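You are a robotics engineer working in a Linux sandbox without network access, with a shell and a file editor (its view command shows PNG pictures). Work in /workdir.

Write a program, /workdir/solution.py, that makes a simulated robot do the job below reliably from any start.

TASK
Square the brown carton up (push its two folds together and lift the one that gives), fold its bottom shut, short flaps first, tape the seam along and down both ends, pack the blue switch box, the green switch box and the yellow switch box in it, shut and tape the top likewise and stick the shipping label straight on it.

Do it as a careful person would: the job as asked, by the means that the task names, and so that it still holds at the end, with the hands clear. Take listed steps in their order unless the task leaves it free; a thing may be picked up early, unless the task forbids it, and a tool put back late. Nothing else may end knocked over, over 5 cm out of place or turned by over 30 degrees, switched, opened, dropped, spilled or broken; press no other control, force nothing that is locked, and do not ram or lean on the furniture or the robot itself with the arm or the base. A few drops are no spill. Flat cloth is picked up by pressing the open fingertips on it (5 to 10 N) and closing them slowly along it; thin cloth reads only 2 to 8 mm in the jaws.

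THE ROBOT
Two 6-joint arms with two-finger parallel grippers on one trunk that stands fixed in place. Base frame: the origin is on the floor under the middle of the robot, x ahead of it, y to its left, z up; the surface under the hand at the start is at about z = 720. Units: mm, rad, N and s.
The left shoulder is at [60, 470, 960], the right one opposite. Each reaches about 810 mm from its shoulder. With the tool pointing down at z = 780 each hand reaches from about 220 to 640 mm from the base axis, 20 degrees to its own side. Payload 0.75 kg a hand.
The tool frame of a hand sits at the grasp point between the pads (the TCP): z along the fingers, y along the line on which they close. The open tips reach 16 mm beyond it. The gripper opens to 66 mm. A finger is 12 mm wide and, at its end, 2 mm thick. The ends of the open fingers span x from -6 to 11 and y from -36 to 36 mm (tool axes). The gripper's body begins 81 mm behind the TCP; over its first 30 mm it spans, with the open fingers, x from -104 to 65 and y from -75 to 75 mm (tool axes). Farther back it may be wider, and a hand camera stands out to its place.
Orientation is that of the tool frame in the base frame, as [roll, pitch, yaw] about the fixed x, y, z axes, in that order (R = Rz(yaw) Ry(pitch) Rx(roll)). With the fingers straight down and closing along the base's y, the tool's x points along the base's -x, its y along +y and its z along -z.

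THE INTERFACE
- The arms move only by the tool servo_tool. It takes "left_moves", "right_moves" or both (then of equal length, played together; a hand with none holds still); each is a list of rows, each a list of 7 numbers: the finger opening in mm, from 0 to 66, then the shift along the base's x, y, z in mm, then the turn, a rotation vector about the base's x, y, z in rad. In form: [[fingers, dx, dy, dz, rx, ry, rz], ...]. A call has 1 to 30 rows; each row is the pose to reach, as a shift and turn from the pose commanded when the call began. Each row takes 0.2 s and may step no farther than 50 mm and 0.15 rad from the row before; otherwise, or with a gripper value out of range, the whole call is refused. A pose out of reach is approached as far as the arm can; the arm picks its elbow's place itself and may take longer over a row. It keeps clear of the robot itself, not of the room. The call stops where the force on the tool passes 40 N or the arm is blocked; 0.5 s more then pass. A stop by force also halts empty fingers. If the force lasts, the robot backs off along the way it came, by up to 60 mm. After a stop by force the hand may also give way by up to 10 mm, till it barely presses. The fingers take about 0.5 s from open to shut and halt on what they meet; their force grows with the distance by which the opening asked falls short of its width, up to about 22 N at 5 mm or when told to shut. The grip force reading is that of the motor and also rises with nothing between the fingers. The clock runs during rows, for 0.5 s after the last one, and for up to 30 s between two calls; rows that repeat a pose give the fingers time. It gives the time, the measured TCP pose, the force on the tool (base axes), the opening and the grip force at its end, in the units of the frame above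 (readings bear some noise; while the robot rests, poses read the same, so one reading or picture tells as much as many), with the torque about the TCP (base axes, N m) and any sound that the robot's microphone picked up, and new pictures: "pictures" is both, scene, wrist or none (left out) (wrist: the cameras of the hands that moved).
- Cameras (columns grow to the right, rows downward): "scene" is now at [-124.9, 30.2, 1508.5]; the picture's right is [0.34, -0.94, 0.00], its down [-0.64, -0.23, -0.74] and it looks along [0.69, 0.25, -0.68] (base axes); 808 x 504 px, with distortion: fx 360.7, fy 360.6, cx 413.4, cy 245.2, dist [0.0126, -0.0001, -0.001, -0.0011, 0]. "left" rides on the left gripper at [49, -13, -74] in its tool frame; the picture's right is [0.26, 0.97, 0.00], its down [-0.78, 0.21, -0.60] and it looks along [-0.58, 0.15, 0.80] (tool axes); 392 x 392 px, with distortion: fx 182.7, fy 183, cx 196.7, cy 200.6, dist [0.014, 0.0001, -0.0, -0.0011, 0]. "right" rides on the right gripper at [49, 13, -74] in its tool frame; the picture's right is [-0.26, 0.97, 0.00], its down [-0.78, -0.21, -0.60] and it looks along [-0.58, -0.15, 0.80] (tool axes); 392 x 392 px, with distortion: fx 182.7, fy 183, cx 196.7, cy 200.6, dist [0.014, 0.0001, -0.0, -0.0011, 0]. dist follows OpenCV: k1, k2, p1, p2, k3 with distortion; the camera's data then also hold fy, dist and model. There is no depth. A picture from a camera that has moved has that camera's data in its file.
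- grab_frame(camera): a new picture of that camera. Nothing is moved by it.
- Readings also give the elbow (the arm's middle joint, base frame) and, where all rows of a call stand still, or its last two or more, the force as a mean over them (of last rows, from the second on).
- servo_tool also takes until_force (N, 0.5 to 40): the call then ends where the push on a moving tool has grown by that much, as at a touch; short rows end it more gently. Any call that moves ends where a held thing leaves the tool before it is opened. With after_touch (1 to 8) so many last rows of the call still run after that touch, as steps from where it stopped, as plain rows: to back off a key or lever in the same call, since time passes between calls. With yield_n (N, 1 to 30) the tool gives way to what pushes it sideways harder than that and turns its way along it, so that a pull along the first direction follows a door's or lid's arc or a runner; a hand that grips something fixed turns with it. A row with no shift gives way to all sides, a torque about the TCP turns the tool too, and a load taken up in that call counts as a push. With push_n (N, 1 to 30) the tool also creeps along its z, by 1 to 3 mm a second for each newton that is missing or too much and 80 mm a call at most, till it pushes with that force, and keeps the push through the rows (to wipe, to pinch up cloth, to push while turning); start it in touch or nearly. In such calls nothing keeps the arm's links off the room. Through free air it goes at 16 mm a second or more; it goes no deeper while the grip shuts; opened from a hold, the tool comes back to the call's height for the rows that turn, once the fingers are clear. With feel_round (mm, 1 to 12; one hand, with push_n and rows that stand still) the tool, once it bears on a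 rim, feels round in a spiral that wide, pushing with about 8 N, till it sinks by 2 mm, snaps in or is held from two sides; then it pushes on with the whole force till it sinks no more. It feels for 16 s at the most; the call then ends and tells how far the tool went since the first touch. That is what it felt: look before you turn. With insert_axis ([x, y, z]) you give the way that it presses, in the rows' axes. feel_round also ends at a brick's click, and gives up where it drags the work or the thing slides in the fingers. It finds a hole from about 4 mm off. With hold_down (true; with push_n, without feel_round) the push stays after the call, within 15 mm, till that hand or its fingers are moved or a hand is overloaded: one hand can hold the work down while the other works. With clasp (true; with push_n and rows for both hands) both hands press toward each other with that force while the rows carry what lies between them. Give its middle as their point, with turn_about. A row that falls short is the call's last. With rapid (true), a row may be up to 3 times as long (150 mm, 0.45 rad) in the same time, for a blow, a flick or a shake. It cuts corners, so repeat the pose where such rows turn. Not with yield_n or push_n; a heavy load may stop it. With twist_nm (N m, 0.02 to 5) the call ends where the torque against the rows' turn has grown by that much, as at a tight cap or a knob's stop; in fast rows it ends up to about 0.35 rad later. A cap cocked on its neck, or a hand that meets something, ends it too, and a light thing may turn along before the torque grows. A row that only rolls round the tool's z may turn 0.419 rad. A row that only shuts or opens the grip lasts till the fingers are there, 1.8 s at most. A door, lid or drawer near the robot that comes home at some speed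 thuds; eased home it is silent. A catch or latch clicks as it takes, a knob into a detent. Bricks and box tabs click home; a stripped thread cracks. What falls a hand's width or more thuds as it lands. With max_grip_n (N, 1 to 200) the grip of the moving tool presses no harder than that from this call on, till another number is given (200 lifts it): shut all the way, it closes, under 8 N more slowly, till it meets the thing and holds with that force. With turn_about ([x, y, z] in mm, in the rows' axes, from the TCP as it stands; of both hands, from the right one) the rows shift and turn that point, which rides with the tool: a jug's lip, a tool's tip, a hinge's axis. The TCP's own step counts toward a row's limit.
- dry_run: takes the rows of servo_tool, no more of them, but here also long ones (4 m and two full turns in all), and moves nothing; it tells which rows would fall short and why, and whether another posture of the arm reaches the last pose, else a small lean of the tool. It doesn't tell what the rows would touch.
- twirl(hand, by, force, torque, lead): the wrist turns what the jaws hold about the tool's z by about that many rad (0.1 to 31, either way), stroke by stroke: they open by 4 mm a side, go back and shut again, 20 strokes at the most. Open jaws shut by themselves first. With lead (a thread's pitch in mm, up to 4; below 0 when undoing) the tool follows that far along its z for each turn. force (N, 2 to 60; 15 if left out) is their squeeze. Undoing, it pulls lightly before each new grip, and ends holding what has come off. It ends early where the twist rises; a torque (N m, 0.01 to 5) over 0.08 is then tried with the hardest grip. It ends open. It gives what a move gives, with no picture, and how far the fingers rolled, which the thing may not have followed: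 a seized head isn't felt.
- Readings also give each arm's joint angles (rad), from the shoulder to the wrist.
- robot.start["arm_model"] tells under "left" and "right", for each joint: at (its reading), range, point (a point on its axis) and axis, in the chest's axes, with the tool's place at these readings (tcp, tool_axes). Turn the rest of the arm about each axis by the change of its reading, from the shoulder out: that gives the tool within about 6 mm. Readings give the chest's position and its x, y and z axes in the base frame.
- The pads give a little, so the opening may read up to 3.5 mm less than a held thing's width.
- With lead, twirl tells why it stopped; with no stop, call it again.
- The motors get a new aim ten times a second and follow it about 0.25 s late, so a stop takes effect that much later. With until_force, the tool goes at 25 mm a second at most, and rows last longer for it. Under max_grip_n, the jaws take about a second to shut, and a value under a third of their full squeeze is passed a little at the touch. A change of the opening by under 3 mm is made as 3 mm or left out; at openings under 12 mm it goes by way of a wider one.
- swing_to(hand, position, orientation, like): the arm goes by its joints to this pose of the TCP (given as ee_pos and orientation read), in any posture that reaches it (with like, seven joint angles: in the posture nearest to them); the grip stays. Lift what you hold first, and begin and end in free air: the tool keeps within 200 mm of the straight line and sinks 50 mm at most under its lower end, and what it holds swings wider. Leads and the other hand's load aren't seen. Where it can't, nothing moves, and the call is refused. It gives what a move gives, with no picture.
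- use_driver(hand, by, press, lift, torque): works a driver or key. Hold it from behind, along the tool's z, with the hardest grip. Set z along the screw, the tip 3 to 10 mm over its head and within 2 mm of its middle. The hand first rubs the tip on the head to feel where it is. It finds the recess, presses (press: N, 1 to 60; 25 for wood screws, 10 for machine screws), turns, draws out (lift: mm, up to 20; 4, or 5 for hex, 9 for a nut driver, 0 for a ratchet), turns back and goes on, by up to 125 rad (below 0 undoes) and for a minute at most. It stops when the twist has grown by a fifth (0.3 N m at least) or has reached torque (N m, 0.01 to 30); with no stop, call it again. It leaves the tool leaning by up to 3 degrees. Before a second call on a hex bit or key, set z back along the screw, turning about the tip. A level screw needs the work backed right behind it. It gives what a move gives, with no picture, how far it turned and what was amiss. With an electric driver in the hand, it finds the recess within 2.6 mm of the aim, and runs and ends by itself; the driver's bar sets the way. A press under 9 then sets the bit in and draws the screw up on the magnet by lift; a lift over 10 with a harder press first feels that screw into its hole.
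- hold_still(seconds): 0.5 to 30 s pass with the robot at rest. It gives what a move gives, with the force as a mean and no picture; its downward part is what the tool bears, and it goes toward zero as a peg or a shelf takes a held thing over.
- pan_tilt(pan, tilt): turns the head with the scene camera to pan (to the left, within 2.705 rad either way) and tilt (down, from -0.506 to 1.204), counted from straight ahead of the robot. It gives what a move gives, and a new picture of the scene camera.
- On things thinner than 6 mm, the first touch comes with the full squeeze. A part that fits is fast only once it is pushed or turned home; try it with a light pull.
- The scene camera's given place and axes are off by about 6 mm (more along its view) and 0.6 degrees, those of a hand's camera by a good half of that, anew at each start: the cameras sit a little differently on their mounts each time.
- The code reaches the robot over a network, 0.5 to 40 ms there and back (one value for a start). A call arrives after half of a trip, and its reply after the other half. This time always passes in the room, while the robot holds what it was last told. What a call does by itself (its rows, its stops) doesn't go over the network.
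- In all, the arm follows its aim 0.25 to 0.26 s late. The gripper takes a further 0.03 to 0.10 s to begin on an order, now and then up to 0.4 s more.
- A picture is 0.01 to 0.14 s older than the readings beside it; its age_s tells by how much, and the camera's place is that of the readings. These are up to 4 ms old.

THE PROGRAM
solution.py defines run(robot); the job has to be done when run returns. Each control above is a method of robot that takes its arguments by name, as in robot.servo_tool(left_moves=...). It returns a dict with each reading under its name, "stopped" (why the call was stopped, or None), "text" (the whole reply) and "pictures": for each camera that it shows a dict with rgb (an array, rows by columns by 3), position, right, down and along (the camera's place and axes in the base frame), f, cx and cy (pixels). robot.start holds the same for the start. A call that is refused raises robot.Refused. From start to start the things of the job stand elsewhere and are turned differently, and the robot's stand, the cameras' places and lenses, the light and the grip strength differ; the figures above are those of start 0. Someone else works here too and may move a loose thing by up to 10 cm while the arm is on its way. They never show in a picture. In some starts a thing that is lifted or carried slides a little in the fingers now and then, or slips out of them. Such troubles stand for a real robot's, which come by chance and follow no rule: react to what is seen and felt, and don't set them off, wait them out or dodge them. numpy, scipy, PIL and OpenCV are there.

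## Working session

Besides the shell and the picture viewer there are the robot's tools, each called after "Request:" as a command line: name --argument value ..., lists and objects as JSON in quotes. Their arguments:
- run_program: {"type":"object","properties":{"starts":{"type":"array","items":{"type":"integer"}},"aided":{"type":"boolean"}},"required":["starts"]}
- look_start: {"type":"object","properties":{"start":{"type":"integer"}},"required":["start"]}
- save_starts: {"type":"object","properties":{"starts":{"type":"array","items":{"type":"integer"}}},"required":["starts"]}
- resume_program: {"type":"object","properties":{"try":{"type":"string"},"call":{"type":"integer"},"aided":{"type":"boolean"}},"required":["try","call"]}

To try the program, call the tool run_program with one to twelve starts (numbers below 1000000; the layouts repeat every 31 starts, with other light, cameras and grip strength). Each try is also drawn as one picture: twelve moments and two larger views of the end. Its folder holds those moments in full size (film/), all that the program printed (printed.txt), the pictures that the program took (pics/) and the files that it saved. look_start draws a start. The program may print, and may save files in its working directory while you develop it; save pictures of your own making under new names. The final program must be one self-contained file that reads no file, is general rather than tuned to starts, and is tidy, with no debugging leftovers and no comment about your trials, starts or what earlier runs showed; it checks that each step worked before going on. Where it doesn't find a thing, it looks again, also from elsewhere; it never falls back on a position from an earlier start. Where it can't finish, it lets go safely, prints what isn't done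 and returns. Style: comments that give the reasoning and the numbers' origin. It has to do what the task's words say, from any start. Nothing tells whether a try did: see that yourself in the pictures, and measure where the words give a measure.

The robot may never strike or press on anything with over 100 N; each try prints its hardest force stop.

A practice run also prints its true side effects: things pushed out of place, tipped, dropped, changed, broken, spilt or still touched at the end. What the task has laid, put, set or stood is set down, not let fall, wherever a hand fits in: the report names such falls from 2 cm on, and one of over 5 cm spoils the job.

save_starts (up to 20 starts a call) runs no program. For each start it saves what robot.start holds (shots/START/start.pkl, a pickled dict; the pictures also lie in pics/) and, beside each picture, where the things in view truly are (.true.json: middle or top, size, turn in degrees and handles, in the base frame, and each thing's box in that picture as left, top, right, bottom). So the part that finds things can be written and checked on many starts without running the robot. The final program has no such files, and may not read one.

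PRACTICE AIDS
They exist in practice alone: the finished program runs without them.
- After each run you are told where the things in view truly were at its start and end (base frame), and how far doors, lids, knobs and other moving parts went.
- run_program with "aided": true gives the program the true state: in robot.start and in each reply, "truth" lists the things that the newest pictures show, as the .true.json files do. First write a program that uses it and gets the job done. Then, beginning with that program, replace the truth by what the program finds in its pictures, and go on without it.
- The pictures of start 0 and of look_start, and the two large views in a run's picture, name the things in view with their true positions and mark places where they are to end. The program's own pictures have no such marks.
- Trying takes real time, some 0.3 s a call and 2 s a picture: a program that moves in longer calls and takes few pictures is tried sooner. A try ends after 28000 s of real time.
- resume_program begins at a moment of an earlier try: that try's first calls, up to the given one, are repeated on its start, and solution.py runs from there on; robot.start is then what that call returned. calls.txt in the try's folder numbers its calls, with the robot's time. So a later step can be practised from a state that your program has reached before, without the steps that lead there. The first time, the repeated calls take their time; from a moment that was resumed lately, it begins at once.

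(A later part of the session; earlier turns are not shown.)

Request:
run_program --starts '[31,48,63,64,66,67,68,69,70,72,73,75]' --aided true

```text
start 31: the program crashed; ended at 465 s after 244 calls; force stops 0; side effects: inner blue is still touched; picture: runs/092_start31/film.png
truly, at the start (base frame, mm): brown carton middle [428.0, -100.0, 722.0], turned -90.0 degrees; blue switch box middle [423.0, 65.0, 743.0], turned 2.0 degrees; brown carton inside top [383.0, -100.0, 803.0], turned -90.0 degrees; green switch box middle [389.0, 148.0, 743.0], turned -177.0 degrees; yellow switch box middle [426.0, 221.0, 743.0], turned -176.0 degrees; shipping label middle [583.0, 150.0, 795.0], turned -90.0 degrees; brown carton left bottom flap middle [341.0, -70.0, 728.0], turned to 0.0 degrees (shut 90.0, open 0.0); brown carton front bottom flap middle [337.0, -100.0, 722.0], turned to 0.0 degrees (shut 90.0, open 0.0); brown carton left wall middle [428.0, -70.0, 728.0], turned to 2.0 degrees (shut 90.0, open 0.0); brown carton back bottom flap middle [337.0, -260.0, 731.0], turned to 0.0 degrees (shut 90.0, open 0.0); brown carton back wall middle [428.0, -260.0, 731.0], turned to 178.0 degrees (shut 90.0, open 0.0); brown carton left top flap middle [515.0, -70.0, 728.0], turned to 0.0 degrees (shut 90.0, open 0.0); brown carton front top flap middle [519.0, -100.0, 722.0], turned to 0.0 degrees (shut 90.0, open 0.0); label feeder middle [609.0, 150.0, 757.0], turned -90.0 degrees; brown carton back top flap middle [519.0, -260.0, 731.0], turned to 0.0 degrees (shut 90.0, open 0.0)
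truly, at the end (base frame, mm): brown carton middle [481.0, -177.0, 772.0], turned -69.0 degrees; blue switch box middle [423.0, 67.0, 743.0], turned 2.0 degrees; green switch box middle [389.0, 148.0, 743.0], turned -177.0 degrees; yellow switch box middle [426.0, 221.0, 743.0], turned -176.0 degrees; shipping label middle [583.0, 150.0, 795.0], turned -90.0 degrees; brown carton left wall middle [364.0, -100.0, 772.0], turned to 91.0 degrees (shut 90.0, open 0.0); brown carton left top flap middle [364.0, -100.0, 860.0], turned to 0.0 degrees (shut 90.0, open 0.0); label feeder middle [609.0, 150.0, 757.0], turned -90.0 degrees; brown carton left bottom flap middle [378.0, -139.0, 726.0], turned to 89.9 degrees (shut 90.0, open 0.0); brown carton front bottom flap middle [443.0, -191.0, 722.0], turned to 90.1 degrees (shut 90.0, open 0.0); brown carton front top flap middle [485.0, -176.0, 864.0], turned to -5.2 degrees (shut 90.0, open 0.0); brown carton back wall middle [327.0, -233.0, 772.0], turned to 89.0 degrees (shut 90.0, open 0.0); brown carton back top flap middle [328.0, -233.0, 864.0], turned to 1.0 degrees (shut 90.0, open 0.0); brown carton right bottom flap middle [430.0, -271.0, 726.0], turned to 89.9 degrees (shut 90.0, open 0.0); brown carton right top flap middle [444.0, -309.0, 860.0], turned to -0.0 degrees (shut 90.0, open 0.0); brown carton right wall middle [444.0, -309.0, 772.0], turned to 91.0 degrees (shut 90.0, open 0.0)
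truly, parts that move: brown carton left bottom flap turns from 90 (shut) to 0 (open) degrees: 0 at the start, 0 to 100.9 on the way, 89.9 at the end; brown carton front bottom flap turns from 90 (shut) to 0 (open) degrees: 0 at the start, -1.5 to 90.3 on the way, 90.1 at the end; brown carton left wall turns from 90 (shut) to 0 (open) degrees: 2 at the start, 2 to 135 on the way, 91 at the end; brown carton back bottom flap turns from 90 (shut) to 0 (open) degrees: 0 at the start, -23.8 to 90.3 on the way, 90.1 at the end; brown carton back wall turns from 90 (shut) to 0 (open) degrees: 178 at the start, 45 to 178 on the way, 89 at the end; brown carton left top flap turns from 90 (shut) to 0 (open) degrees: 0 at the start, 0 to 0 on the way, 0 at the end; brown carton front top flap turns from 90 (shut) to 0 (open) degrees: 0 at the start, -21.7 to 3.2 on the way, -5.2 at the end; brown carton back top flap turns from 90 (shut) to 0 (open) degrees: 0 at the start, 0 to 4.3 on the way, 1 at the end
Traceback (most recent call last):
  File "solution.py", line 2462, in run
    rig.save(); say('calls',rig.n,'sim',round(rig.reading['time_s']),'real',round(_time.time()-rig.t0),'cpu',round(_time.process_time()))
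    ~~~~~~~~^^
  File "solution.py", line 2415, in save
    def save(s): _pk.dump(s.state(),open(f'state_{s.n:03d}.pkl','wb'))
                 ~~~~~~~~^^^^^^^^^^^^^^^^^^^^^^^^^^^^^^^^^^^^^^^^^^^^^
_pickle.PicklingError: Can't pickle <class '<run_path>.Arm'>: import of module '<run_path>' failed

start 48: the program crashed; ended at 78 s after 51 calls; force stops 0; side effects: inner blue is still touched; picture: runs/092_start48/film.png
truly, at the start (base frame, mm): brown carton middle [378.0, -150.0, 722.0], turned -90.0 degrees; blue switch box middle [373.0, 15.0, 743.0], turned 2.0 degrees; brown carton inside top [333.0, -150.0, 803.0], turned -90.0 degrees; green switch box middle [517.0, 201.0, 743.0], turned -1.0 degrees; yellow switch box middle [350.0, 122.0, 743.0], turned -140.0 degrees; shipping label middle [533.0, 100.0, 795.0], turned -90.0 degrees; brown carton left wall middle [378.0, -120.0, 728.0], turned to 2.0 degrees (shut 90.0, open 0.0); brown carton back wall middle [378.0, -310.0, 731.0], turned to 178.0 degrees (shut 90.0, open 0.0); brown carton left bottom flap middle [291.0, -120.0, 728.0], turned to 0.0 degrees (shut 90.0, open 0.0); brown carton front bottom flap middle [287.0, -150.0, 722.0], turned to 0.0 degrees (shut 90.0, open 0.0); brown carton left top flap middle [465.0, -120.0, 728.0], turned to 0.0 degrees (shut 90.0, open 0.0); brown carton front top flap middle [469.0, -150.0, 722.0], turned to 0.0 degrees (shut 90.0, open 0.0); brown carton back bottom flap middle [287.0, -310.0, 731.0], turned to 0.0 degrees (shut 90.0, open 0.0); brown carton back top flap middle [469.0, -310.0, 731.0], turned to 0.0 degrees (shut 90.0, open 0.0); label feeder middle [559.0, 100.0, 757.0], turned -90.0 degrees; red tape gun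 middle [412.0, -538.0, 749.0], turned 6.0 degrees
truly, at the end (base frame, mm): brown carton middle [378.0, -150.0, 722.0], turned -90.0 degrees; blue switch box middle [373.0, 15.0, 743.0], turned 2.0 degrees; brown carton inside top [333.0, -150.0, 803.0], turned -90.0 degrees; green switch box middle [517.0, 201.0, 743.0], turned -1.0 degrees; yellow switch box middle [350.0, 122.0, 743.0], turned -140.0 degrees; shipping label middle [533.0, 100.0, 795.0], turned -90.0 degrees; brown carton left wall middle [378.0, -120.0, 728.0], turned to 2.0 degrees (shut 90.0, open 0.0); brown carton left bottom flap middle [291.0, -120.0, 728.0], turned to 0.0 degrees (shut 90.0, open 0.0); brown carton left top flap middle [465.0, -120.0, 728.0], turned to 0.0 degrees (shut 90.0, open 0.0); brown carton front bottom flap middle [287.0, -150.0, 722.0], turned to 0.0 degrees (shut 90.0, open 0.0); brown carton front top flap middle [469.0, -150.0, 722.0], turned to 0.0 degrees (shut 90.0, open 0.0); label feeder middle [559.0, 100.0, 757.0], turned -90.0 degrees; brown carton back wall middle [378.0, -310.0, 731.0], turned to 178.0 degrees (shut 90.0, open 0.0); brown carton back bottom flap middle [287.0, -310.0, 731.0], turned to 0.0 degrees (shut 90.0, open 0.0); brown carton back top flap middle [469.0, -310.0, 731.0], turned to 0.0 degrees (shut 90.0, open 0.0)
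truly, parts that move: brown carton left wall turns from 90 (shut) to 0 (open) degrees: 2 at the start, 2 to 2 on the way, 2 at the end; brown carton back wall turns from 90 (shut) to 0 (open) degrees: 178 at the start, 178 to 178 on the way, 178 at the end; brown carton left bottom flap turns from 90 (shut) to 0 (open) degrees: 0 at the start, 0 to 0 on the way, 0 at the end; brown carton front bottom flap turns from 90 (shut) to 0 (open) degrees: 0 at the start, 0 to 0 on the way, 0 at the end; brown carton left top flap turns from 90 (shut) to 0 (open) degrees: 0 at the start, 0 to 0 on the way, 0 at the end; brown carton front top flap turns from 90 (shut) to 0 (open) degrees: 0 at the start, 0 to 0 on the way, 0 at the end; brown carton back bottom flap turns from 90 (shut) to 0 (open) degrees: 0 at the start, 0 to 0 on the way, 0 at the end; brown carton back top flap turns from 90 (shut) to 0 (open) degrees: 0 at the start, 0 to 0 on the way, 0 at the end
Traceback (most recent call last):
  File "solution.py", line 2462, in run
    rig.save(); say('calls',rig.n,'sim',round(rig.reading['time_s']),'real',round(_time.time()-rig.t0),'cpu',round(_time.process_time()))
    ~~~~~~~~^^
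  File "solution.py", line 2415, in save
    def save(s): _pk.dump(s.state(),open(f'state_{s.n:03d}.pkl','wb'))
                 ~~~~~~~~^^^^^^^^^^^^^^^^^^^^^^^^^^^^^^^^^^^^^^^^^^^^^
_pickle.PicklingError: Can't pickle <class '<run_path>.Arm'>: import of module '<run_path>' failed

start 63: the program crashed; ended at 453 s after 242 calls; force stops 0; side effects: inner blue is still touched; picture: runs/092_start63/film.png
truly, at the start (base frame, mm): brown carton middle [375.0, -74.0, 722.0], turned -87.0 degrees; blue switch box middle [446.0, 123.0, 743.0], turned 10.0 degrees; brown carton inside top [331.0, -77.0, 803.0], turned -87.0 degrees; green switch box middle [434.0, 207.0, 743.0], turned 2.0 degrees; yellow switch box middle [428.0, 296.0, 743.0], turned 9.0 degrees; shipping label middle [609.0, 221.0, 795.0], turned -105.0 degrees; brown carton left wall middle [373.0, -44.0, 728.0], turned to 2.0 degrees (shut 90.0, open 0.0); brown carton left bottom flap middle [286.0, -49.0, 728.0], turned to 0.0 degrees (shut 90.0, open 0.0); brown carton front bottom flap middle [284.0, -80.0, 722.0], turned to 0.0 degrees (shut 90.0, open 0.0); brown carton left top flap middle [461.0, -39.0, 728.0], turned to 0.0 degrees (shut 90.0, open 0.0); brown carton back wall middle [385.0, -234.0, 731.0], turned to 178.0 degrees (shut 90.0, open 0.0); brown carton front top flap middle [466.0, -69.0, 722.0], turned to 0.0 degrees (shut 90.0, open 0.0); brown carton back bottom flap middle [293.0, -239.0, 731.0], turned to 0.0 degrees (shut 90.0, open 0.0); label feeder middle [634.0, 214.0, 757.0], turned -105.0 degrees; brown carton back top flap middle [476.0, -229.0, 731.0], turned to 0.0 degrees (shut 90.0, open 0.0); red tape gun middle [449.0, -437.0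, 749.0], turned -5.0 degrees
truly, at the end (base frame, mm): brown carton middle [484.0, -177.0, 772.0], turned -69.0 degrees; blue switch box middle [446.0, 122.0, 743.0], turned 10.0 degrees; green switch box middle [434.0, 207.0, 743.0], turned 2.0 degrees; yellow switch box middle [428.0, 296.0, 743.0], turned 9.0 degrees; shipping label middle [609.0, 221.0, 795.0], turned -105.0 degrees; label feeder middle [634.0, 214.0, 757.0], turned -105.0 degrees; brown carton left wall middle [367.0, -100.0, 772.0], turned to 91.3 degrees (shut 90.0, open 0.0); brown carton left top flap middle [367.0, -100.0, 860.0], turned to -0.0 degrees (shut 90.0, open 0.0); brown carton left bottom flap middle [381.0, -139.0, 726.0], turned to 89.9 degrees (shut 90.0, open 0.0); brown carton front bottom flap middle [446.0, -192.0, 722.0], turned to 90.2 degrees (shut 90.0, open 0.0); brown carton front top flap middle [487.0, -176.0, 864.0], turned to -4.7 degrees (shut 90.0, open 0.0); brown carton right top flap middle [448.0, -309.0, 860.0], turned to 0.0 degrees (shut 90.0, open 0.0); brown carton back wall middle [330.0, -233.0, 772.0], turned to 88.7 degrees (shut 90.0, open 0.0); brown carton back top flap middle [331.0, -232.0, 864.0], turned to 1.0 degrees (shut 90.0, open 0.0); brown carton right bottom flap middle [434.0, -271.0, 726.0], turned to 89.9 degrees (shut 90.0, open 0.0); red tape gun middle [451.0, -439.0, 749.0], turned -8.0 degrees
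truly, parts that move: brown carton left wall turns from 90 (shut) to 0 (open) degrees: 2 at the start, 2 to 135 on the way, 91.3 at the end; brown carton left bottom flap turns from 90 (shut) to 0 (open) degrees: 0 at the start, 0 to 103.5 on the way, 89.9 at the end; brown carton front bottom flap turns from 90 (shut) to 0 (open) degrees: 0 at the start, -1.3 to 90.3 on the way, 90.2 at the end; brown carton left top flap turns from 90 (shut) to 0 (open) degrees: 0 at the start, 0 to 0 on the way, -0 at the end; brown carton back wall turns from 90 (shut) to 0 (open) degrees: 178 at the start, 45 to 178 on the way, 88.7 at the end; brown carton front top flap turns from 90 (shut) to 0 (open) degrees: 0 at the start, -20.7 to 3.7 on the way, -4.7 at the end; brown carton back bottom flap turns from 90 (shut) to 0 (open) degrees: 0 at the start, -23.5 to 90.3 on the way, 90.1 at the end; brown carton back top flap turns from 90 (shut) to 0 (open) degrees: 0 at the start, 0 to 4.3 on the way, 1 at the end
Traceback (most recent call last):
  File "solution.py", line 2462, in run
    rig.save(); say('calls',rig.n,'sim',round(rig.reading['time_s']),'real',round(_time.time()-rig.t0),'cpu',round(_time.process_time()))
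    ~~~~~~~~^^
  File "solution.py", line 2415, in save
    def save(s): _pk.dump(s.state(),open(f'state_{s.n:03d}.pkl','wb'))
                 ~~~~~~~~^^^^^^^^^^^^^^^^^^^^^^^^^^^^^^^^^^^^^^^^^^^^^
_pickle.PicklingError: Can't pickle <class '<run_path>.Arm'>: import of module '<run_path>' failed

start 64: the program crashed; ended at 79 s after 51 calls; force stops 0; side effects: inner blue is still touched; picture: runs/092_start64/film.png
truly, at the start (base frame, mm): brown carton middle [380.0, -178.0, 722.0], turned -97.0 degrees; blue switch box middle [403.0, 20.0, 743.0], turned 11.0 degrees; brown carton inside top [336.0, -173.0, 803.0], turned -97.0 degrees; green switch box middle [429.0, 101.0, 743.0], turned -1.0 degrees; yellow switch box middle [419.0, 177.0, 743.0], turned 177.0 degrees; shipping label middle [581.0, 94.0, 795.0], turned -121.0 degrees; brown carton left wall middle [384.0, -148.0, 728.0], turned to 2.0 degrees (shut 90.0, open 0.0); brown carton left top flap middle [470.0, -159.0, 728.0], turned to 0.0 degrees (shut 90.0, open 0.0); brown carton front top flap middle [471.0, -190.0, 722.0], turned to 0.0 degrees (shut 90.0, open 0.0); brown carton back wall middle [360.0, -337.0, 731.0], turned to 178.0 degrees (shut 90.0, open 0.0); brown carton left bottom flap middle [297.0, -137.0, 728.0], turned to 0.0 degrees (shut 90.0, open 0.0); brown carton front bottom flap middle [289.0, -167.0, 722.0], turned to 0.0 degrees (shut 90.0, open 0.0); brown carton back top flap middle [450.0, -348.0, 731.0], turned to 0.0 degrees (shut 90.0, open 0.0); brown carton back bottom flap middle [269.0, -325.0, 731.0], turned to 0.0 degrees (shut 90.0, open 0.0); label feeder middle [603.0, 81.0, 757.0], turned -121.0 degrees; red tape gun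 middle [517.0, -558.0, 749.0], turned 4.0 degrees
truly, at the end (base frame, mm): brown carton middle [380.0, -178.0, 722.0], turned -97.0 degrees; blue switch box middle [403.0, 20.0, 743.0], turned 11.0 degrees; brown carton inside top [336.0, -173.0, 803.0], turned -97.0 degrees; green switch box middle [429.0, 101.0, 743.0], turned -1.0 degrees; yellow switch box middle [419.0, 177.0, 743.0], turned 177.0 degrees; shipping label middle [581.0, 94.0, 795.0], turned -121.0 degrees; brown carton left wall middle [384.0, -148.0, 728.0], turned to 2.0 degrees (shut 90.0, open 0.0); brown carton left bottom flap middle [297.0, -137.0, 728.0], turned to 0.0 degrees (shut 90.0, open 0.0); brown carton left top flap middle [470.0, -159.0, 728.0], turned to 0.0 degrees (shut 90.0, open 0.0); label feeder middle [603.0, 81.0, 757.0], turned -121.0 degrees; brown carton front bottom flap middle [289.0, -167.0, 722.0], turned to 0.0 degrees (shut 90.0, open 0.0); brown carton front top flap middle [471.0, -190.0, 722.0], turned to 0.0 degrees (shut 90.0, open 0.0); brown carton back wall middle [360.0, -337.0, 731.0], turned to 178.0 degrees (shut 90.0, open 0.0); brown carton back bottom flap middle [269.0, -325.0, 731.0], turned to 0.0 degrees (shut 90.0, open 0.0); brown carton back top flap middle [450.0, -348.0, 731.0], turned to 0.0 degrees (shut 90.0, open 0.0)
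truly, parts that move: brown carton left wall turns from 90 (shut) to 0 (open) degrees: 2 at the start, 2 to 2 on the way, 2 at the end; brown carton left top flap turns from 90 (shut) to 0 (open) degrees: 0 at the start, 0 to 0 on the way, 0 at the end; brown carton front top flap turns from 90 (shut) to 0 (open) degrees: 0 at the start, 0 to 0 on the way, 0 at the end; brown carton back wall turns from 90 (shut) to 0 (open) degrees: 178 at the start, 178 to 178 on the way, 178 at the end; brown carton left bottom flap turns from 90 (shut) to 0 (open) degrees: 0 at the start, 0 to 0 on the way, 0 at the end; brown carton front bottom flap turns from 90 (shut) to 0 (open) degrees: 0 at the start, 0 to 0 on the way, 0 at the end; brown carton back top flap turns from 90 (shut) to 0 (open) degrees: 0 at the start, 0 to 0 on the way, 0 at the end; brown carton back bottom flap turns from 90 (shut) to 0 (open) degrees: 0 at the start, 0 to 0 on the way, 0 at the end
Traceback (most recent call last):
  File "solution.py", line 2462, in run
    rig.save(); say('calls',rig.n,'sim',round(rig.reading['time_s']),'real',round(_time.time()-rig.t0),'cpu',round(_time.process_time()))
    ~~~~~~~~^^
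  File "solution.py", line 2415, in save
    def save(s): _pk.dump(s.state(),open(f'state_{s.n:03d}.pkl','wb'))
                 ~~~~~~~~^^^^^^^^^^^^^^^^^^^^^^^^^^^^^^^^^^^^^^^^^^^^^
_pickle.PicklingError: Can't pickle <class '<run_path>.Arm'>: import of module '<run_path>' failed

start 66: the program ran to its end; ended at 723 s after 384 calls; force stops 0; side effects: none; picture: runs/092_start66/film.png
truly, at the start (base frame, mm): blue switch box middle [444.0, 58.0, 743.0], turned 1.0 degrees; brown carton inside top [408.0, -131.0, 803.0], turned -71.0 degrees; green switch box middle [434.0, 129.0, 743.0], turned -2.0 degrees; yellow switch box middle [482.0, 228.0, 743.0], turned 32.0 degrees; shipping label middle [626.0, 158.0, 795.0], turned -69.0 degrees; brown carton left bottom flap middle [358.0, -116.0, 728.0], turned to 0.0 degrees (shut 90.0, open 0.0); brown carton front bottom flap middle [364.0, -146.0, 722.0], turned to 0.0 degrees (shut 90.0, open 0.0); brown carton left wall middle [440.0, -88.0, 728.0], turned to 2.0 degrees (shut 90.0, open 0.0); brown carton left top flap middle [523.0, -59.0, 728.0], turned to 0.0 degrees (shut 90.0, open 0.0); brown carton front top flap middle [536.0, -86.0, 722.0], turned to 0.0 degrees (shut 90.0, open 0.0); brown carton back bottom flap middle [417.0, -297.0, 731.0], turned to 0.0 degrees (shut 90.0, open 0.0); brown carton back wall middle [503.0, -267.0, 731.0], turned to 178.0 degrees (shut 90.0, open 0.0); brown carton back top flap middle [589.0, -237.0, 731.0], turned to 0.0 degrees (shut 90.0, open 0.0)
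truly, at the end (base frame, mm): brown carton middle [336.0, -248.0, 851.0], turned -66.0 degrees; blue switch box middle [444.0, 58.0, 743.0], turned 1.0 degrees; green switch box middle [434.0, 129.0, 743.0], turned -2.0 degrees; yellow switch box middle [482.0, 228.0, 743.0], turned 32.0 degrees; shipping label middle [626.0, 158.0, 795.0], turned -69.0 degrees; brown carton right bottom flap middle [439.0, -280.0, 900.0], turned to 87.4 degrees (shut 90.0, open 0.0); brown carton front bottom flap middle [365.0, -235.0, 927.0], turned to 52.3 degrees (shut 90.0, open 0.0); brown carton right wall middle [456.0, -317.0, 851.0], turned to 90.0 degrees (shut 90.0, open 0.0); red tape gun middle [513.0, -473.0, 749.0], turned -9.0 degrees; brown carton back bottom flap middle [456.0, -195.0, 927.0], turned to 52.4 degrees (shut 90.0, open 0.0); brown carton right top flap middle [455.0, -317.0, 764.0], turned to 0.3 degrees (shut 90.0, open 0.0); brown carton front top flap middle [337.0, -248.0, 760.0], turned to 1.1 degrees (shut 90.0, open 0.0)
truly, parts that move: brown carton left bottom flap turns from 90 (shut) to 0 (open) degrees: 0 at the start, 0 to 105.2 on the way, 87.4 at the end; brown carton front bottom flap turns from 90 (shut) to 0 (open) degrees: 0 at the start, -1.5 to 90.3 on the way, 52.3 at the end; brown carton left wall turns from 90 (shut) to 0 (open) degrees: 2 at the start, 2 to 135 on the way, 90 at the end; brown carton left top flap turns from 90 (shut) to 0 (open) degrees: 0 at the start, -0.2 to 0 on the way, -0.2 at the end; brown carton front top flap turns from 90 (shut) to 0 (open) degrees: 0 at the start, -0.8 to 2.9 on the way, 1.1 at the end; brown carton back bottom flap turns from 90 (shut) to 0 (open) degrees: 0 at the start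, -24 to 90.3 on the way, 52.4 at the end; brown carton back wall turns from 90 (shut) to 0 (open) degrees: 178 at the start, 45 to 178 on the way, 90 at the end; brown carton back top flap turns from 90 (shut) to 0 (open) degrees: 0 at the start, 0 to 4.2 on the way, 0.7 at the end
Stopped, because it did not work.  Not done: taping the bottom, turning the carton over, packing the boxes, folding the top shut, taping the top, sticking the label on.

start 67: the program crashed; ended at 81 s after 51 calls; force stops 0; side effects: inner blue is still touched; picture: runs/092_start67/film.png
truly, at the start (base frame, mm): brown carton middle [304.0, -234.0, 722.0], turned -70.0 degrees; blue switch box middle [323.0, -37.0, 743.0], turned -6.0 degrees; brown carton inside top [262.0, -249.0, 804.0], turned -70.0 degrees; green switch box middle [352.0, 57.0, 743.0], turned -9.0 degrees; yellow switch box middle [353.0, 150.0, 743.0], turned -1.0 degrees; shipping label middle [502.0, 14.0, 795.0], turned -119.0 degrees; brown carton left top flap middle [376.0, -176.0, 728.0], turned to 0.0 degrees (shut 90.0, open 0.0); brown carton front top flap middle [390.0, -203.0, 722.0], turned to 0.0 degrees (shut 90.0, open 0.0); brown carton left wall middle [294.0, -205.0, 728.0], turned to 2.0 degrees (shut 90.0, open 0.0); brown carton back top flap middle [444.0, -353.0, 731.0], turned to 0.0 degrees (shut 90.0, open 0.0); brown carton back wall middle [358.0, -384.0, 731.0], turned to 178.0 degrees (shut 90.0, open 0.0); brown carton left bottom flap middle [212.0, -235.0, 728.0], turned to 0.0 degrees (shut 90.0, open 0.0); brown carton front bottom flap middle [218.0, -265.0, 722.0], turned to 0.0 degrees (shut 90.0, open 0.0); brown carton back bottom flap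 middle [272.0, -415.0, 731.0], turned to 0.0 degrees (shut 90.0, open 0.0); label feeder middle [525.0, 1.0, 757.0], turned -119.0 degrees; red tape gun middle [476.0, -518.0, 749.0], turned 13.0 degrees
truly, at the end (base frame, mm): brown carton middle [304.0, -234.0, 722.0], turned -70.0 degrees; blue switch box middle [323.0, -36.0, 743.0], turned -6.0 degrees; brown carton inside top [262.0, -249.0, 804.0], turned -70.0 degrees; green switch box middle [352.0, 57.0, 743.0], turned -9.0 degrees; yellow switch box middle [353.0, 150.0, 743.0], turned -1.0 degrees; shipping label middle [502.0, 14.0, 795.0], turned -119.0 degrees; brown carton left top flap middle [376.0, -176.0, 728.0], turned to 0.0 degrees (shut 90.0, open 0.0); brown carton left wall middle [294.0, -205.0, 728.0], turned to 2.0 degrees (shut 90.0, open 0.0); brown carton front top flap middle [390.0, -203.0, 722.0], turned to 0.0 degrees (shut 90.0, open 0.0); label feeder middle [525.0, 1.0, 757.0], turned -119.0 degrees; brown carton left bottom flap middle [212.0, -235.0, 728.0], turned to 0.0 degrees (shut 90.0, open 0.0); brown carton front bottom flap middle [218.0, -265.0, 722.0], turned to 0.0 degrees (shut 90.0, open 0.0); brown carton back top flap middle [444.0, -353.0, 731.0], turned to 0.0 degrees (shut 90.0, open 0.0); brown carton back wall middle [358.0, -384.0, 731.0], turned to 178.0 degrees (shut 90.0, open 0.0); brown carton back bottom flap middle [272.0, -415.0, 731.0], turned to 0.0 degrees (shut 90.0, open 0.0)
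truly, parts that move: brown carton left top flap turns from 90 (shut) to 0 (open) degrees: 0 at the start, 0 to 0 on the way, 0 at the end; brown carton front top flap turns from 90 (shut) to 0 (open) degrees: 0 at the start, 0 to 0 on the way, 0 at the end; brown carton left wall turns from 90 (shut) to 0 (open) degrees: 2 at the start, 2 to 2 on the way, 2 at the end; brown carton back top flap turns from 90 (shut) to 0 (open) degrees: 0 at the start, 0 to 0 on the way, 0 at the end; brown carton back wall turns from 90 (shut) to 0 (open) degrees: 178 at the start, 178 to 178 on the way, 178 at the end; brown carton left bottom flap turns from 90 (shut) to 0 (open) degrees: 0 at the start, 0 to 0 on the way, 0 at the end; brown carton front bottom flap turns from 90 (shut) to 0 (open) degrees: 0 at the start, 0 to 0 on the way, 0 at the end; brown carton back bottom flap turns from 90 (shut) to 0 (open) degrees: 0 at the start, 0 to 0 on the way, 0 at the end
Traceback (most recent call last):
  File "solution.py", line 2462, in run
    rig.save(); say('calls',rig.n,'sim',round(rig.reading['time_s']),'real',round(_time.time()-rig.t0),'cpu',round(_time.process_time()))
    ~~~~~~~~^^
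  File "solution.py", line 2415, in save
    def save(s): _pk.dump(s.state(),open(f'state_{s.n:03d}.pkl','wb'))
                 ~~~~~~~~^^^^^^^^^^^^^^^^^^^^^^^^^^^^^^^^^^^^^^^^^^^^^
_pickle.PicklingError: Can't pickle <class '<run_path>.Arm'>: import of module '<run_path>' failed

start 68: the program crashed; ended at 77 s after 51 calls; force stops 0; side effects: inner blue is still touched; picture: runs/092_start68/film.png
truly, at the start (base frame, mm): brown carton middle [335.0, -232.0, 722.0], turned -74.0 degrees; blue switch box middle [402.0, -39.0, 743.0], turned 19.0 degrees; brown carton inside top [292.0, -244.0, 803.0], turned -74.0 degrees; green switch box middle [370.0, 60.0, 743.0], turned -14.0 degrees; yellow switch box middle [413.0, 147.0, 743.0], turned 6.0 degrees; shipping label middle [549.0, 68.0, 795.0], turned -74.0 degrees; brown carton left top flap middle [411.0, -179.0, 728.0], turned to 0.0 degrees (shut 90.0, open 0.0); brown carton left wall middle [327.0, -203.0, 728.0], turned to 2.0 degrees (shut 90.0, open 0.0); brown carton front top flap middle [423.0, -206.0, 722.0], turned to 0.0 degrees (shut 90.0, open 0.0); brown carton left bottom flap middle [243.0, -227.0, 728.0], turned to 0.0 degrees (shut 90.0, open 0.0); brown carton front bottom flap middle [247.0, -257.0, 722.0], turned to 0.0 degrees (shut 90.0, open 0.0); brown carton back wall middle [379.0, -385.0, 731.0], turned to 178.0 degrees (shut 90.0, open 0.0); brown carton back top flap middle [467.0, -360.0, 731.0], turned to 0.0 degrees (shut 90.0, open 0.0); brown carton back bottom flap middle [292.0, -411.0, 731.0], turned to 0.0 degrees (shut 90.0, open 0.0); label feeder middle [574.0, 76.0, 757.0], turned -74.0 degrees
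truly, at the end (base frame, mm): brown carton middle [335.0, -232.0, 722.0], turned -74.0 degrees; blue switch box middle [402.0, -41.0, 743.0], turned 19.0 degrees; brown carton inside top [292.0, -244.0, 803.0], turned -74.0 degrees; green switch box middle [370.0, 60.0, 743.0], turned -14.0 degrees; yellow switch box middle [413.0, 147.0, 743.0], turned 6.0 degrees; shipping label middle [549.0, 68.0, 795.0], turned -74.0 degrees; brown carton left top flap middle [411.0, -179.0, 728.0], turned to 0.0 degrees (shut 90.0, open 0.0); brown carton front top flap middle [423.0, -206.0, 722.0], turned to 0.0 degrees (shut 90.0, open 0.0); brown carton left wall middle [327.0, -203.0, 728.0], turned to 2.0 degrees (shut 90.0, open 0.0); label feeder middle [574.0, 76.0, 757.0], turned -74.0 degrees; brown carton left bottom flap middle [243.0, -227.0, 728.0], turned to 0.0 degrees (shut 90.0, open 0.0); brown carton front bottom flap middle [247.0, -257.0, 722.0], turned to 0.0 degrees (shut 90.0, open 0.0); brown carton back top flap middle [467.0, -360.0, 731.0], turned to 0.0 degrees (shut 90.0, open 0.0); brown carton back wall middle [379.0, -385.0, 731.0], turned to 178.0 degrees (shut 90.0, open 0.0); brown carton back bottom flap middle [292.0, -411.0, 731.0], turned to 0.0 degrees (shut 90.0, open 0.0); leaflet middle [828.0, -173.0, 853.0], turned -100.0 degrees
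truly, parts that move: brown carton left top flap turns from 90 (shut) to 0 (open) degrees: 0 at the start, 0 to 0 on the way, 0 at the end; brown carton left wall turns from 90 (shut) to 0 (open) degrees: 2 at the start, 2 to 2 on the way, 2 at the end; brown carton front top flap turns from 90 (shut) to 0 (open) degrees: 0 at the start, 0 to 0 on the way, 0 at the end; brown carton left bottom flap turns from 90 (shut) to 0 (open) degrees: 0 at the start, 0 to 0 on the way, 0 at the end; brown carton front bottom flap turns from 90 (shut) to 0 (open) degrees: 0 at the start, 0 to 0 on the way, 0 at the end; brown carton back wall turns from 90 (shut) to 0 (open) degrees: 178 at the start, 178 to 178 on the way, 178 at the end; brown carton back top flap turns from 90 (shut) to 0 (open) degrees: 0 at the start, 0 to 0 on the way, 0 at the end; brown carton back bottom flap turns from 90 (shut) to 0 (open) degrees: 0 at the start, 0 to 0 on the way, 0 at the end
Traceback (most recent call last):
  File "solution.py", line 2462, in run
    rig.save(); say('calls',rig.n,'sim',round(rig.reading['time_s']),'real',round(_time.time()-rig.t0),'cpu',round(_time.process_time()))
    ~~~~~~~~^^
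  File "solution.py", line 2415, in save
    def save(s): _pk.dump(s.state(),open(f'state_{s.n:03d}.pkl','wb'))
                 ~~~~~~~~^^^^^^^^^^^^^^^^^^^^^^^^^^^^^^^^^^^^^^^^^^^^^
_pickle.PicklingError: Can't pickle <class '<run_path>.Arm'>: import of module '<run_path>' failed

start 69: the program crashed; ended at 80 s after 51 calls; force stops 0; side effects: inner blue is still touched; picture: runs/092_start69/film.png
truly, at the start (base frame, mm): brown carton middle [463.0, -222.0, 722.0], turned -108.0 degrees; blue switch box middle [406.0, -22.0, 743.0], turned -1.0 degrees; brown carton inside top [420.0, -208.0, 803.0], turned -108.0 degrees; green switch box middle [320.0, 59.0, 743.0], turned -10.0 degrees; yellow switch box middle [376.0, 149.0, 743.0], turned -5.0 degrees; shipping label middle [563.0, 16.0, 795.0], turned -78.0 degrees; brown carton left bottom flap middle [389.0, -166.0, 728.0], turned to 0.0 degrees (shut 90.0, open 0.0); brown carton left wall middle [472.0, -194.0, 728.0], turned to 2.0 degrees (shut 90.0, open 0.0); brown carton front bottom flap middle [376.0, -193.0, 722.0], turned to 0.0 degrees (shut 90.0, open 0.0); brown carton left top flap middle [555.0, -221.0, 728.0], turned to 0.0 degrees (shut 90.0, open 0.0); brown carton front top flap middle [549.0, -251.0, 722.0], turned to 0.0 degrees (shut 90.0, open 0.0); brown carton back bottom flap middle [325.0, -345.0, 731.0], turned to 0.0 degrees (shut 90.0, open 0.0); brown carton back wall middle [412.0, -374.0, 731.0], turned to 178.0 degrees (shut 90.0, open 0.0); brown carton back top flap middle [499.0, -403.0, 731.0], turned to 0.0 degrees (shut 90.0, open 0.0); label feeder middle [589.0, 21.0, 757.0], turned -78.0 degrees; leaflet middle [814.0, -187.0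, 853.0], turned -82.0 degrees
truly, at the end (base frame, mm): blue switch box middle [406.0, -21.0, 743.0], turned -1.0 degrees; brown carton inside top [420.0, -208.0, 803.0], turned -108.0 degrees; green switch box middle [320.0, 59.0, 743.0], turned -10.0 degrees; yellow switch box middle [376.0, 149.0, 743.0], turned -5.0 degrees; shipping label middle [563.0, 16.0, 795.0], turned -78.0 degrees; brown carton left bottom flap middle [389.0, -166.0, 728.0], turned to 0.0 degrees (shut 90.0, open 0.0); brown carton front bottom flap middle [376.0, -193.0, 722.0], turned to 0.0 degrees (shut 90.0, open 0.0); brown carton left wall middle [472.0, -194.0, 728.0], turned to 2.0 degrees (shut 90.0, open 0.0); label feeder middle [589.0, 21.0, 757.0], turned -78.0 degrees; brown carton left top flap middle [555.0, -221.0, 728.0], turned to 0.0 degrees (shut 90.0, open 0.0); brown carton back bottom flap middle [325.0, -345.0, 731.0], turned to 0.0 degrees (shut 90.0, open 0.0); brown carton back wall middle [412.0, -374.0, 731.0], turned to 178.0 degrees (shut 90.0, open 0.0); brown carton right bottom flap middle [320.0, -375.0, 725.0], turned to -0.0 degrees (shut 90.0, open 0.0); brown carton back top flap middle [499.0, -403.0, 731.0], turned to 0.0 degrees (shut 90.0, open 0.0); leaflet middle [814.0, -187.0, 853.0], turned -82.0 degrees
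truly, parts that move: brown carton left bottom flap turns from 90 (shut) to 0 (open) degrees: 0 at the start, 0 to 0 on the way, 0 at the end; brown carton left wall turns from 90 (shut) to 0 (open) degrees: 2 at the start, 2 to 2 on the way, 2 at the end; brown carton front bottom flap turns from 90 (shut) to 0 (open) degrees: 0 at the start, 0 to 0 on the way, 0 at the end; brown carton left top flap turns from 90 (shut) to 0 (open) degrees: 0 at the start, 0 to 0 on the way, 0 at the end; brown carton front top flap turns from 90 (shut) to 0 (open) degrees: 0 at the start, 0 to 0 on the way, 0 at the end; brown carton back bottom flap turns from 90 (shut) to 0 (open) degrees: 0 at the start, 0 to 0 on the way, 0 at the end; brown carton back wall turns from 90 (shut) to 0 (open) degrees: 178 at the start, 178 to 178 on the way, 178 at the end; brown carton back top flap turns from 90 (shut) to 0 (open) degrees: 0 at the start, 0 to 0 on the way, 0 at the end
Traceback (most recent call last):
  File "solution.py", line 2462, in run
    rig.save(); say('calls',rig.n,'sim',round(rig.reading['time_s']),'real',round(_time.time()-rig.t0),'cpu',round(_time.process_time()))
    ~~~~~~~~^^
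  File "solution.py", line 2415, in save
    def save(s): _pk.dump(s.state(),open(f'state_{s.n:03d}.pkl','wb'))
                 ~~~~~~~~^^^^^^^^^^^^^^^^^^^^^^^^^^^^^^^^^^^^^^^^^^^^^
_pickle.PicklingError: Can't pickle <class '<run_path>.Arm'>: import of module '<run_path>' failed

start 70: the program crashed; ended at 80 s after 51 calls; force stops 0; side effects: inner blue is still touched; picture: runs/092_start70/film.png
truly, at the start (base frame, mm): brown carton middle [378.0, -150.0, 722.0], turned -90.0 degrees; blue switch box middle [373.0, 15.0, 743.0], turned 2.0 degrees; brown carton inside top [333.0, -150.0, 803.0], turned -90.0 degrees; green switch box middle [379.0, 101.0, 743.0], turned -1.0 degrees; yellow switch box middle [380.0, 194.0, 743.0], turned -8.0 degrees; shipping label middle [533.0, 100.0, 795.0], turned -90.0 degrees; brown carton left wall middle [378.0, -120.0, 728.0], turned to 2.0 degrees (shut 90.0, open 0.0); brown carton left top flap middle [465.0, -120.0, 728.0], turned to 0.0 degrees (shut 90.0, open 0.0); brown carton front top flap middle [469.0, -150.0, 722.0], turned to 0.0 degrees (shut 90.0, open 0.0); brown carton left bottom flap middle [291.0, -120.0, 728.0], turned to 0.0 degrees (shut 90.0, open 0.0); brown carton front bottom flap middle [287.0, -150.0, 722.0], turned to 0.0 degrees (shut 90.0, open 0.0); brown carton back wall middle [378.0, -310.0, 731.0], turned to 178.0 degrees (shut 90.0, open 0.0); brown carton back top flap middle [469.0, -310.0, 731.0], turned to 0.0 degrees (shut 90.0, open 0.0); brown carton back bottom flap middle [287.0, -310.0, 731.0], turned to 0.0 degrees (shut 90.0, open 0.0); label feeder middle [559.0, 100.0, 757.0], turned -90.0 degrees; red tape gun middle [412.0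, -538.0, 749.0], turned 6.0 degrees
truly, at the end (base frame, mm): brown carton middle [378.0, -150.0, 722.0], turned -90.0 degrees; blue switch box middle [373.0, 16.0, 743.0], turned 2.0 degrees; brown carton inside top [333.0, -150.0, 803.0], turned -90.0 degrees; green switch box middle [379.0, 101.0, 743.0], turned -1.0 degrees; yellow switch box middle [380.0, 194.0, 743.0], turned -8.0 degrees; shipping label middle [533.0, 100.0, 795.0], turned -90.0 degrees; brown carton left wall middle [378.0, -120.0, 728.0], turned to 2.0 degrees (shut 90.0, open 0.0); brown carton left bottom flap middle [291.0, -120.0, 728.0], turned to 0.0 degrees (shut 90.0, open 0.0); brown carton left top flap middle [465.0, -120.0, 728.0], turned to 0.0 degrees (shut 90.0, open 0.0); brown carton front bottom flap middle [287.0, -150.0, 722.0], turned to 0.0 degrees (shut 90.0, open 0.0); brown carton front top flap middle [469.0, -150.0, 722.0], turned to 0.0 degrees (shut 90.0, open 0.0); label feeder middle [559.0, 100.0, 757.0], turned -90.0 degrees; brown carton back wall middle [378.0, -310.0, 731.0], turned to 178.0 degrees (shut 90.0, open 0.0); brown carton back bottom flap middle [287.0, -310.0, 731.0], turned to 0.0 degrees (shut 90.0, open 0.0); brown carton back top flap middle [469.0, -310.0, 731.0], turned to 0.0 degrees (shut 90.0, open 0.0)
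truly, parts that move: brown carton left wall turns from 90 (shut) to 0 (open) degrees: 2 at the start, 2 to 2 on the way, 2 at the end; brown carton left top flap turns from 90 (shut) to 0 (open) degrees: 0 at the start, 0 to 0 on the way, 0 at the end; brown carton front top flap turns from 90 (shut) to 0 (open) degrees: 0 at the start, 0 to 0 on the way, 0 at the end; brown carton left bottom flap turns from 90 (shut) to 0 (open) degrees: 0 at the start, 0 to 0 on the way, 0 at the end; brown carton front bottom flap turns from 90 (shut) to 0 (open) degrees: 0 at the start, 0 to 0 on the way, 0 at the end; brown carton back wall turns from 90 (shut) to 0 (open) degrees: 178 at the start, 178 to 178 on the way, 178 at the end; brown carton back top flap turns from 90 (shut) to 0 (open) degrees: 0 at the start, 0 to 0 on the way, 0 at the end; brown carton back bottom flap turns from 90 (shut) to 0 (open) degrees: 0 at the start, 0 to 0 on the way, 0 at the end
Traceback (most recent call last):
  File "solution.py", line 2462, in run
    rig.save(); say('calls',rig.n,'sim',round(rig.reading['time_s']),'real',round(_time.time()-rig.t0),'cpu',round(_time.process_time()))
    ~~~~~~~~^^
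  File "solution.py", line 2415, in save
    def save(s): _pk.dump(s.state(),open(f'state_{s.n:03d}.pkl','wb'))
                 ~~~~~~~~^^^^^^^^^^^^^^^^^^^^^^^^^^^^^^^^^^^^^^^^^^^^^
_pickle.PicklingError: Can't pickle <class '<run_path>.Arm'>: import of module '<run_path>' failed

start 72: the program crashed; ended at 81 s after 51 calls; force stops 0; side effects: inner blue is still touched; picture: runs/092_start72/film.png
truly, at the start (base frame, mm): brown carton middle [466.0, -136.0, 722.0], turned -93.0 degrees; blue switch box middle [438.0, 64.0, 743.0], turned -3.0 degrees; brown carton inside top [422.0, -133.0, 803.0], turned -93.0 degrees; green switch box middle [454.0, 155.0, 743.0], turned -8.0 degrees; yellow switch box middle [438.0, 232.0, 743.0], turned -1.0 degrees; shipping label middle [610.0, 188.0, 795.0], turned -112.0 degrees; brown carton left bottom flap middle [381.0, -101.0, 728.0], turned to 0.0 degrees (shut 90.0, open 0.0); brown carton front bottom flap middle [375.0, -131.0, 722.0], turned to 0.0 degrees (shut 90.0, open 0.0); brown carton left wall middle [468.0, -106.0, 728.0], turned to 2.0 degrees (shut 90.0, open 0.0); brown carton back bottom flap middle [366.0, -290.0, 731.0], turned to 0.0 degrees (shut 90.0, open 0.0); label feeder middle [634.0, 178.0, 757.0], turned -112.0 degrees; brown carton back wall middle [458.0, -296.0, 731.0], turned to 178.0 degrees (shut 90.0, open 0.0); brown carton left top flap middle [555.0, -111.0, 728.0], turned to 0.0 degrees (shut 90.0, open 0.0); brown carton front top flap middle [558.0, -141.0, 722.0], turned to 0.0 degrees (shut 90.0, open 0.0); brown carton back top flap middle [549.0, -301.0, 731.0], turned to 0.0 degrees (shut 90.0, open 0.0)
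truly, at the end (base frame, mm): brown carton middle [466.0, -136.0, 722.0], turned -93.0 degrees; blue switch box middle [438.0, 65.0, 743.0], turned -3.0 degrees; brown carton inside top [422.0, -133.0, 803.0], turned -93.0 degrees; green switch box middle [454.0, 155.0, 743.0], turned -8.0 degrees; yellow switch box middle [438.0, 232.0, 743.0], turned -1.0 degrees; shipping label middle [610.0, 188.0, 795.0], turned -112.0 degrees; brown carton left wall middle [468.0, -106.0, 728.0], turned to 2.0 degrees (shut 90.0, open 0.0); brown carton left bottom flap middle [381.0, -101.0, 728.0], turned to 0.0 degrees (shut 90.0, open 0.0); brown carton front bottom flap middle [375.0, -131.0, 722.0], turned to 0.0 degrees (shut 90.0, open 0.0); brown carton left top flap middle [555.0, -111.0, 728.0], turned to 0.0 degrees (shut 90.0, open 0.0); label feeder middle [634.0, 178.0, 757.0], turned -112.0 degrees; brown carton front top flap middle [558.0, -141.0, 722.0], turned to 0.0 degrees (shut 90.0, open 0.0); brown carton back wall middle [458.0, -296.0, 731.0], turned to 178.0 degrees (shut 90.0, open 0.0); brown carton back bottom flap middle [366.0, -290.0, 731.0], turned to 0.0 degrees (shut 90.0, open 0.0); red tape gun middle [427.0, -484.0, 749.0], turned 8.0 degrees; brown carton back top flap middle [549.0, -301.0, 731.0], turned to 0.0 degrees (shut 90.0, open 0.0)
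truly, parts that move: brown carton left bottom flap turns from 90 (shut) to 0 (open) degrees: 0 at the start, 0 to 0 on the way, 0 at the end; brown carton front bottom flap turns from 90 (shut) to 0 (open) degrees: 0 at the start, 0 to 0 on the way, 0 at the end; brown carton left wall turns from 90 (shut) to 0 (open) degrees: 2 at the start, 2 to 2 on the way, 2 at the end; brown carton back bottom flap turns from 90 (shut) to 0 (open) degrees: 0 at the start, 0 to 0 on the way, 0 at the end; brown carton back wall turns from 90 (shut) to 0 (open) degrees: 178 at the start, 178 to 178 on the way, 178 at the end; brown carton left top flap turns from 90 (shut) to 0 (open) degrees: 0 at the start, 0 to 0 on the way, 0 at the end; brown carton front top flap turns from 90 (shut) to 0 (open) degrees: 0 at the start, 0 to 0 on the way, 0 at the end; brown carton back top flap turns from 90 (shut) to 0 (open) degrees: 0 at the start, 0 to 0 on the way, 0 at the end
Traceback (most recent call last):
  File "solution.py", line 2462, in run
    rig.save(); say('calls',rig.n,'sim',round(rig.reading['time_s']),'real',round(_time.time()-rig.t0),'cpu',round(_time.process_time()))
    ~~~~~~~~^^
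  File "solution.py", line 2415, in save
    def save(s): _pk.dump(s.state(),open(f'state_{s.n:03d}.pkl','wb'))
                 ~~~~~~~~^^^^^^^^^^^^^^^^^^^^^^^^^^^^^^^^^^^^^^^^^^^^^
_pickle.PicklingError: Can't pickle <class '<run_path>.Arm'>: import of module '<run_path>' failed

start 73: the program crashed; ended at 81 s after 51 calls; force stops 0; side effects: inner blue is still touched; picture: runs/092_start73/film.png
truly, at the start (base frame, mm): blue switch box middle [439.0, 13.0, 743.0], turned 10.0 degrees; brown carton inside top [444.0, -153.0, 803.0], turned -119.0 degrees; green switch box middle [345.0, 145.0, 743.0], turned -9.0 degrees; yellow switch box middle [458.0, 154.0, 743.0], turned -88.0 degrees; shipping label middle [582.0, 130.0, 795.0], turned -108.0 degrees; brown carton left bottom flap middle [421.0, -106.0, 728.0], turned to 0.0 degrees (shut 90.0, open 0.0); brown carton front bottom flap middle [403.0, -130.0, 722.0], turned to 0.0 degrees (shut 90.0, open 0.0); brown carton back bottom flap middle [326.0, -270.0, 731.0], turned to 0.0 degrees (shut 90.0, open 0.0); brown carton left wall middle [498.0, -148.0, 728.0], turned to 2.0 degrees (shut 90.0, open 0.0); brown carton right bottom flap middle [314.0, -298.0, 725.0], turned to -0.0 degrees (shut 90.0, open 0.0); brown carton back wall middle [406.0, -314.0, 731.0], turned to 178.0 degrees (shut 90.0, open 0.0); label feeder middle [607.0, 122.0, 757.0], turned -108.0 degrees; brown carton left top flap middle [574.0, -191.0, 728.0], turned to 0.0 degrees (shut 90.0, open 0.0); brown carton front top flap middle [563.0, -219.0, 722.0], turned to 0.0 degrees (shut 90.0, open 0.0); brown carton back top flap middle [485.0, -359.0, 731.0], turned to 0.1 degrees (shut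 90.0, open 0.0)
truly, at the end (base frame, mm): blue switch box middle [439.0, 12.0, 743.0], turned 10.0 degrees; green switch box middle [345.0, 145.0, 743.0], turned -9.0 degrees; yellow switch box middle [458.0, 154.0, 743.0], turned -88.0 degrees; shipping label middle [582.0, 130.0, 795.0], turned -108.0 degrees; brown carton left bottom flap middle [421.0, -107.0, 728.0], turned to 0.0 degrees (shut 90.0, open 0.0); brown carton front bottom flap middle [403.0, -131.0, 722.0], turned to 0.0 degrees (shut 90.0, open 0.0); brown carton left wall middle [498.0, -149.0, 728.0], turned to 2.0 degrees (shut 90.0, open 0.0); label feeder middle [607.0, 122.0, 757.0], turned -108.0 degrees; brown carton left top flap middle [574.0, -192.0, 728.0], turned to 0.0 degrees (shut 90.0, open 0.0); brown carton back bottom flap middle [326.0, -271.0, 731.0], turned to 0.0 degrees (shut 90.0, open 0.0); brown carton back wall middle [406.0, -315.0, 731.0], turned to 178.0 degrees (shut 90.0, open 0.0); brown carton right bottom flap middle [315.0, -299.0, 725.0], turned to -0.0 degrees (shut 90.0, open 0.0); brown carton back top flap middle [485.0, -360.0, 731.0], turned to 0.1 degrees (shut 90.0, open 0.0)
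truly, parts that move: brown carton left bottom flap turns from 90 (shut) to 0 (open) degrees: 0 at the start, 0 to 0 on the way, 0 at the end; brown carton front bottom flap turns from 90 (shut) to 0 (open) degrees: 0 at the start, 0 to 0 on the way, 0 at the end; brown carton back bottom flap turns from 90 (shut) to 0 (open) degrees: 0 at the start, 0 to 0 on the way, 0 at the end; brown carton left wall turns from 90 (shut) to 0 (open) degrees: 2 at the start, 2 to 2 on the way, 2 at the end; brown carton right bottom flap turns from 90 (shut) to 0 (open) degrees: -0 at the start, -0 to -0 on the way, -0 at the end; brown carton back wall turns from 90 (shut) to 0 (open) degrees: 178 at the start, 178 to 178 on the way, 178 at the end; brown carton left top flap turns from 90 (shut) to 0 (open) degrees: 0 at the start, 0 to 0 on the way, 0 at the end; brown carton front top flap turns from 90 (shut) to 0 (open) degrees: 0 at the start, 0 to 0 on the way, 0 at the end
Traceback (most recent call last):
  File "solution.py", line 2462, in run
    rig.save(); say('calls',rig.n,'sim',round(rig.reading['time_s']),'real',round(_time.time()-rig.t0),'cpu',round(_time.process_time()))
    ~~~~~~~~^^
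  File "solution.py", line 2415, in save
    def save(s): _pk.dump(s.state(),open(f'state_{s.n:03d}.pkl','wb'))
                 ~~~~~~~~^^^^^^^^^^^^^^^^^^^^^^^^^^^^^^^^^^^^^^^^^^^^^
_pickle.PicklingError: Can't pickle <class '<run_path>.Arm'>: import of module '<run_path>' failed

start 75: the program ran to its end; ended at 557 s after 286 calls; force stops 0; side effects: none; picture: runs/092_start75/film.png
truly, at the start (base frame, mm): brown carton middle [428.0, -150.0, 722.0], turned -90.0 degrees; blue switch box middle [480.0, 36.0, 743.0], turned 113.0 degrees; brown carton inside top [383.0, -150.0, 803.0], turned -90.0 degrees; green switch box middle [356.0, 96.0, 743.0], turned 177.0 degrees; yellow switch box middle [423.0, 187.0, 743.0], turned 1.0 degrees; shipping label middle [583.0, 100.0, 795.0], turned -90.0 degrees; brown carton left bottom flap middle [341.0, -120.0, 728.0], turned to 0.0 degrees (shut 90.0, open 0.0); brown carton front bottom flap middle [337.0, -150.0, 722.0], turned to 0.0 degrees (shut 90.0, open 0.0); brown carton left wall middle [428.0, -120.0, 728.0], turned to 2.0 degrees (shut 90.0, open 0.0); label feeder middle [609.0, 100.0, 757.0], turned -90.0 degrees; brown carton back bottom flap middle [337.0, -310.0, 731.0], turned to 0.0 degrees (shut 90.0, open 0.0); brown carton left top flap middle [515.0, -120.0, 728.0], turned to 0.0 degrees (shut 90.0, open 0.0); brown carton front top flap middle [519.0, -150.0, 722.0], turned to 0.0 degrees (shut 90.0, open 0.0); brown carton back wall middle [428.0, -310.0, 731.0], turned to 178.0 degrees (shut 90.0, open 0.0); brown carton back top flap middle [519.0, -310.0, 731.0], turned to 0.0 degrees (shut 90.0, open 0.0)
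truly, at the end (base frame, mm): brown carton middle [347.0, -226.0, 851.0], turned -73.0 degrees; blue switch box middle [480.0, 36.0, 743.0], turned 113.0 degrees; green switch box middle [356.0, 96.0, 743.0], turned 177.0 degrees; yellow switch box middle [423.0, 187.0, 743.0], turned 1.0 degrees; shipping label middle [583.0, 100.0, 795.0], turned -90.0 degrees; brown carton right bottom flap middle [446.0, -270.0, 900.0], turned to 87.2 degrees (shut 90.0, open 0.0); brown carton right wall middle [458.0, -309.0, 851.0], turned to 89.9 degrees (shut 90.0, open 0.0); red tape gun middle [462.0, -538.0, 749.0], turned 6.0 degrees; brown carton front bottom flap middle [377.0, -217.0, 928.0], turned to 50.7 degrees (shut 90.0, open 0.0); brown carton right top flap middle [458.0, -309.0, 764.0], turned to -0.0 degrees (shut 90.0, open 0.0); brown carton back bottom flap middle [473.0, -187.0, 928.0], turned to 50.5 degrees (shut 90.0, open 0.0)
truly, parts that move: brown carton left bottom flap turns from 90 (shut) to 0 (open) degrees: 0 at the start, 0 to 103.8 on the way, 87.2 at the end; brown carton front bottom flap turns from 90 (shut) to 0 (open) degrees: 0 at the start, -1.1 to 90.3 on the way, 50.7 at the end; brown carton left wall turns from 90 (shut) to 0 (open) degrees: 2 at the start, 2 to 135 on the way, 89.9 at the end; brown carton back bottom flap turns from 90 (shut) to 0 (open) degrees: 0 at the start, -24.6 to 90.3 on the way, 50.5 at the end; brown carton left top flap turns from 90 (shut) to 0 (open) degrees: 0 at the start, 0 to 0 on the way, 0 at the end; brown carton front top flap turns from 90 (shut) to 0 (open) degrees: 0 at the start, -0.7 to 3.1 on the way, 0.1 at the end; brown carton back wall turns from 90 (shut) to 0 (open) degrees: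 178 at the start, 45 to 178 on the way, 90.1 at the end; brown carton back top flap turns from 90 (shut) to 0 (open) degrees: 0 at the start, 0 to 4 on the way, 0.8 at the end
Stopped, because the left hand cannot reach its work.  Not done: folding the bottom shut, taping the bottom, turning the carton over, packing the boxes, folding the top shut, taping the top, sticking the label on.
```

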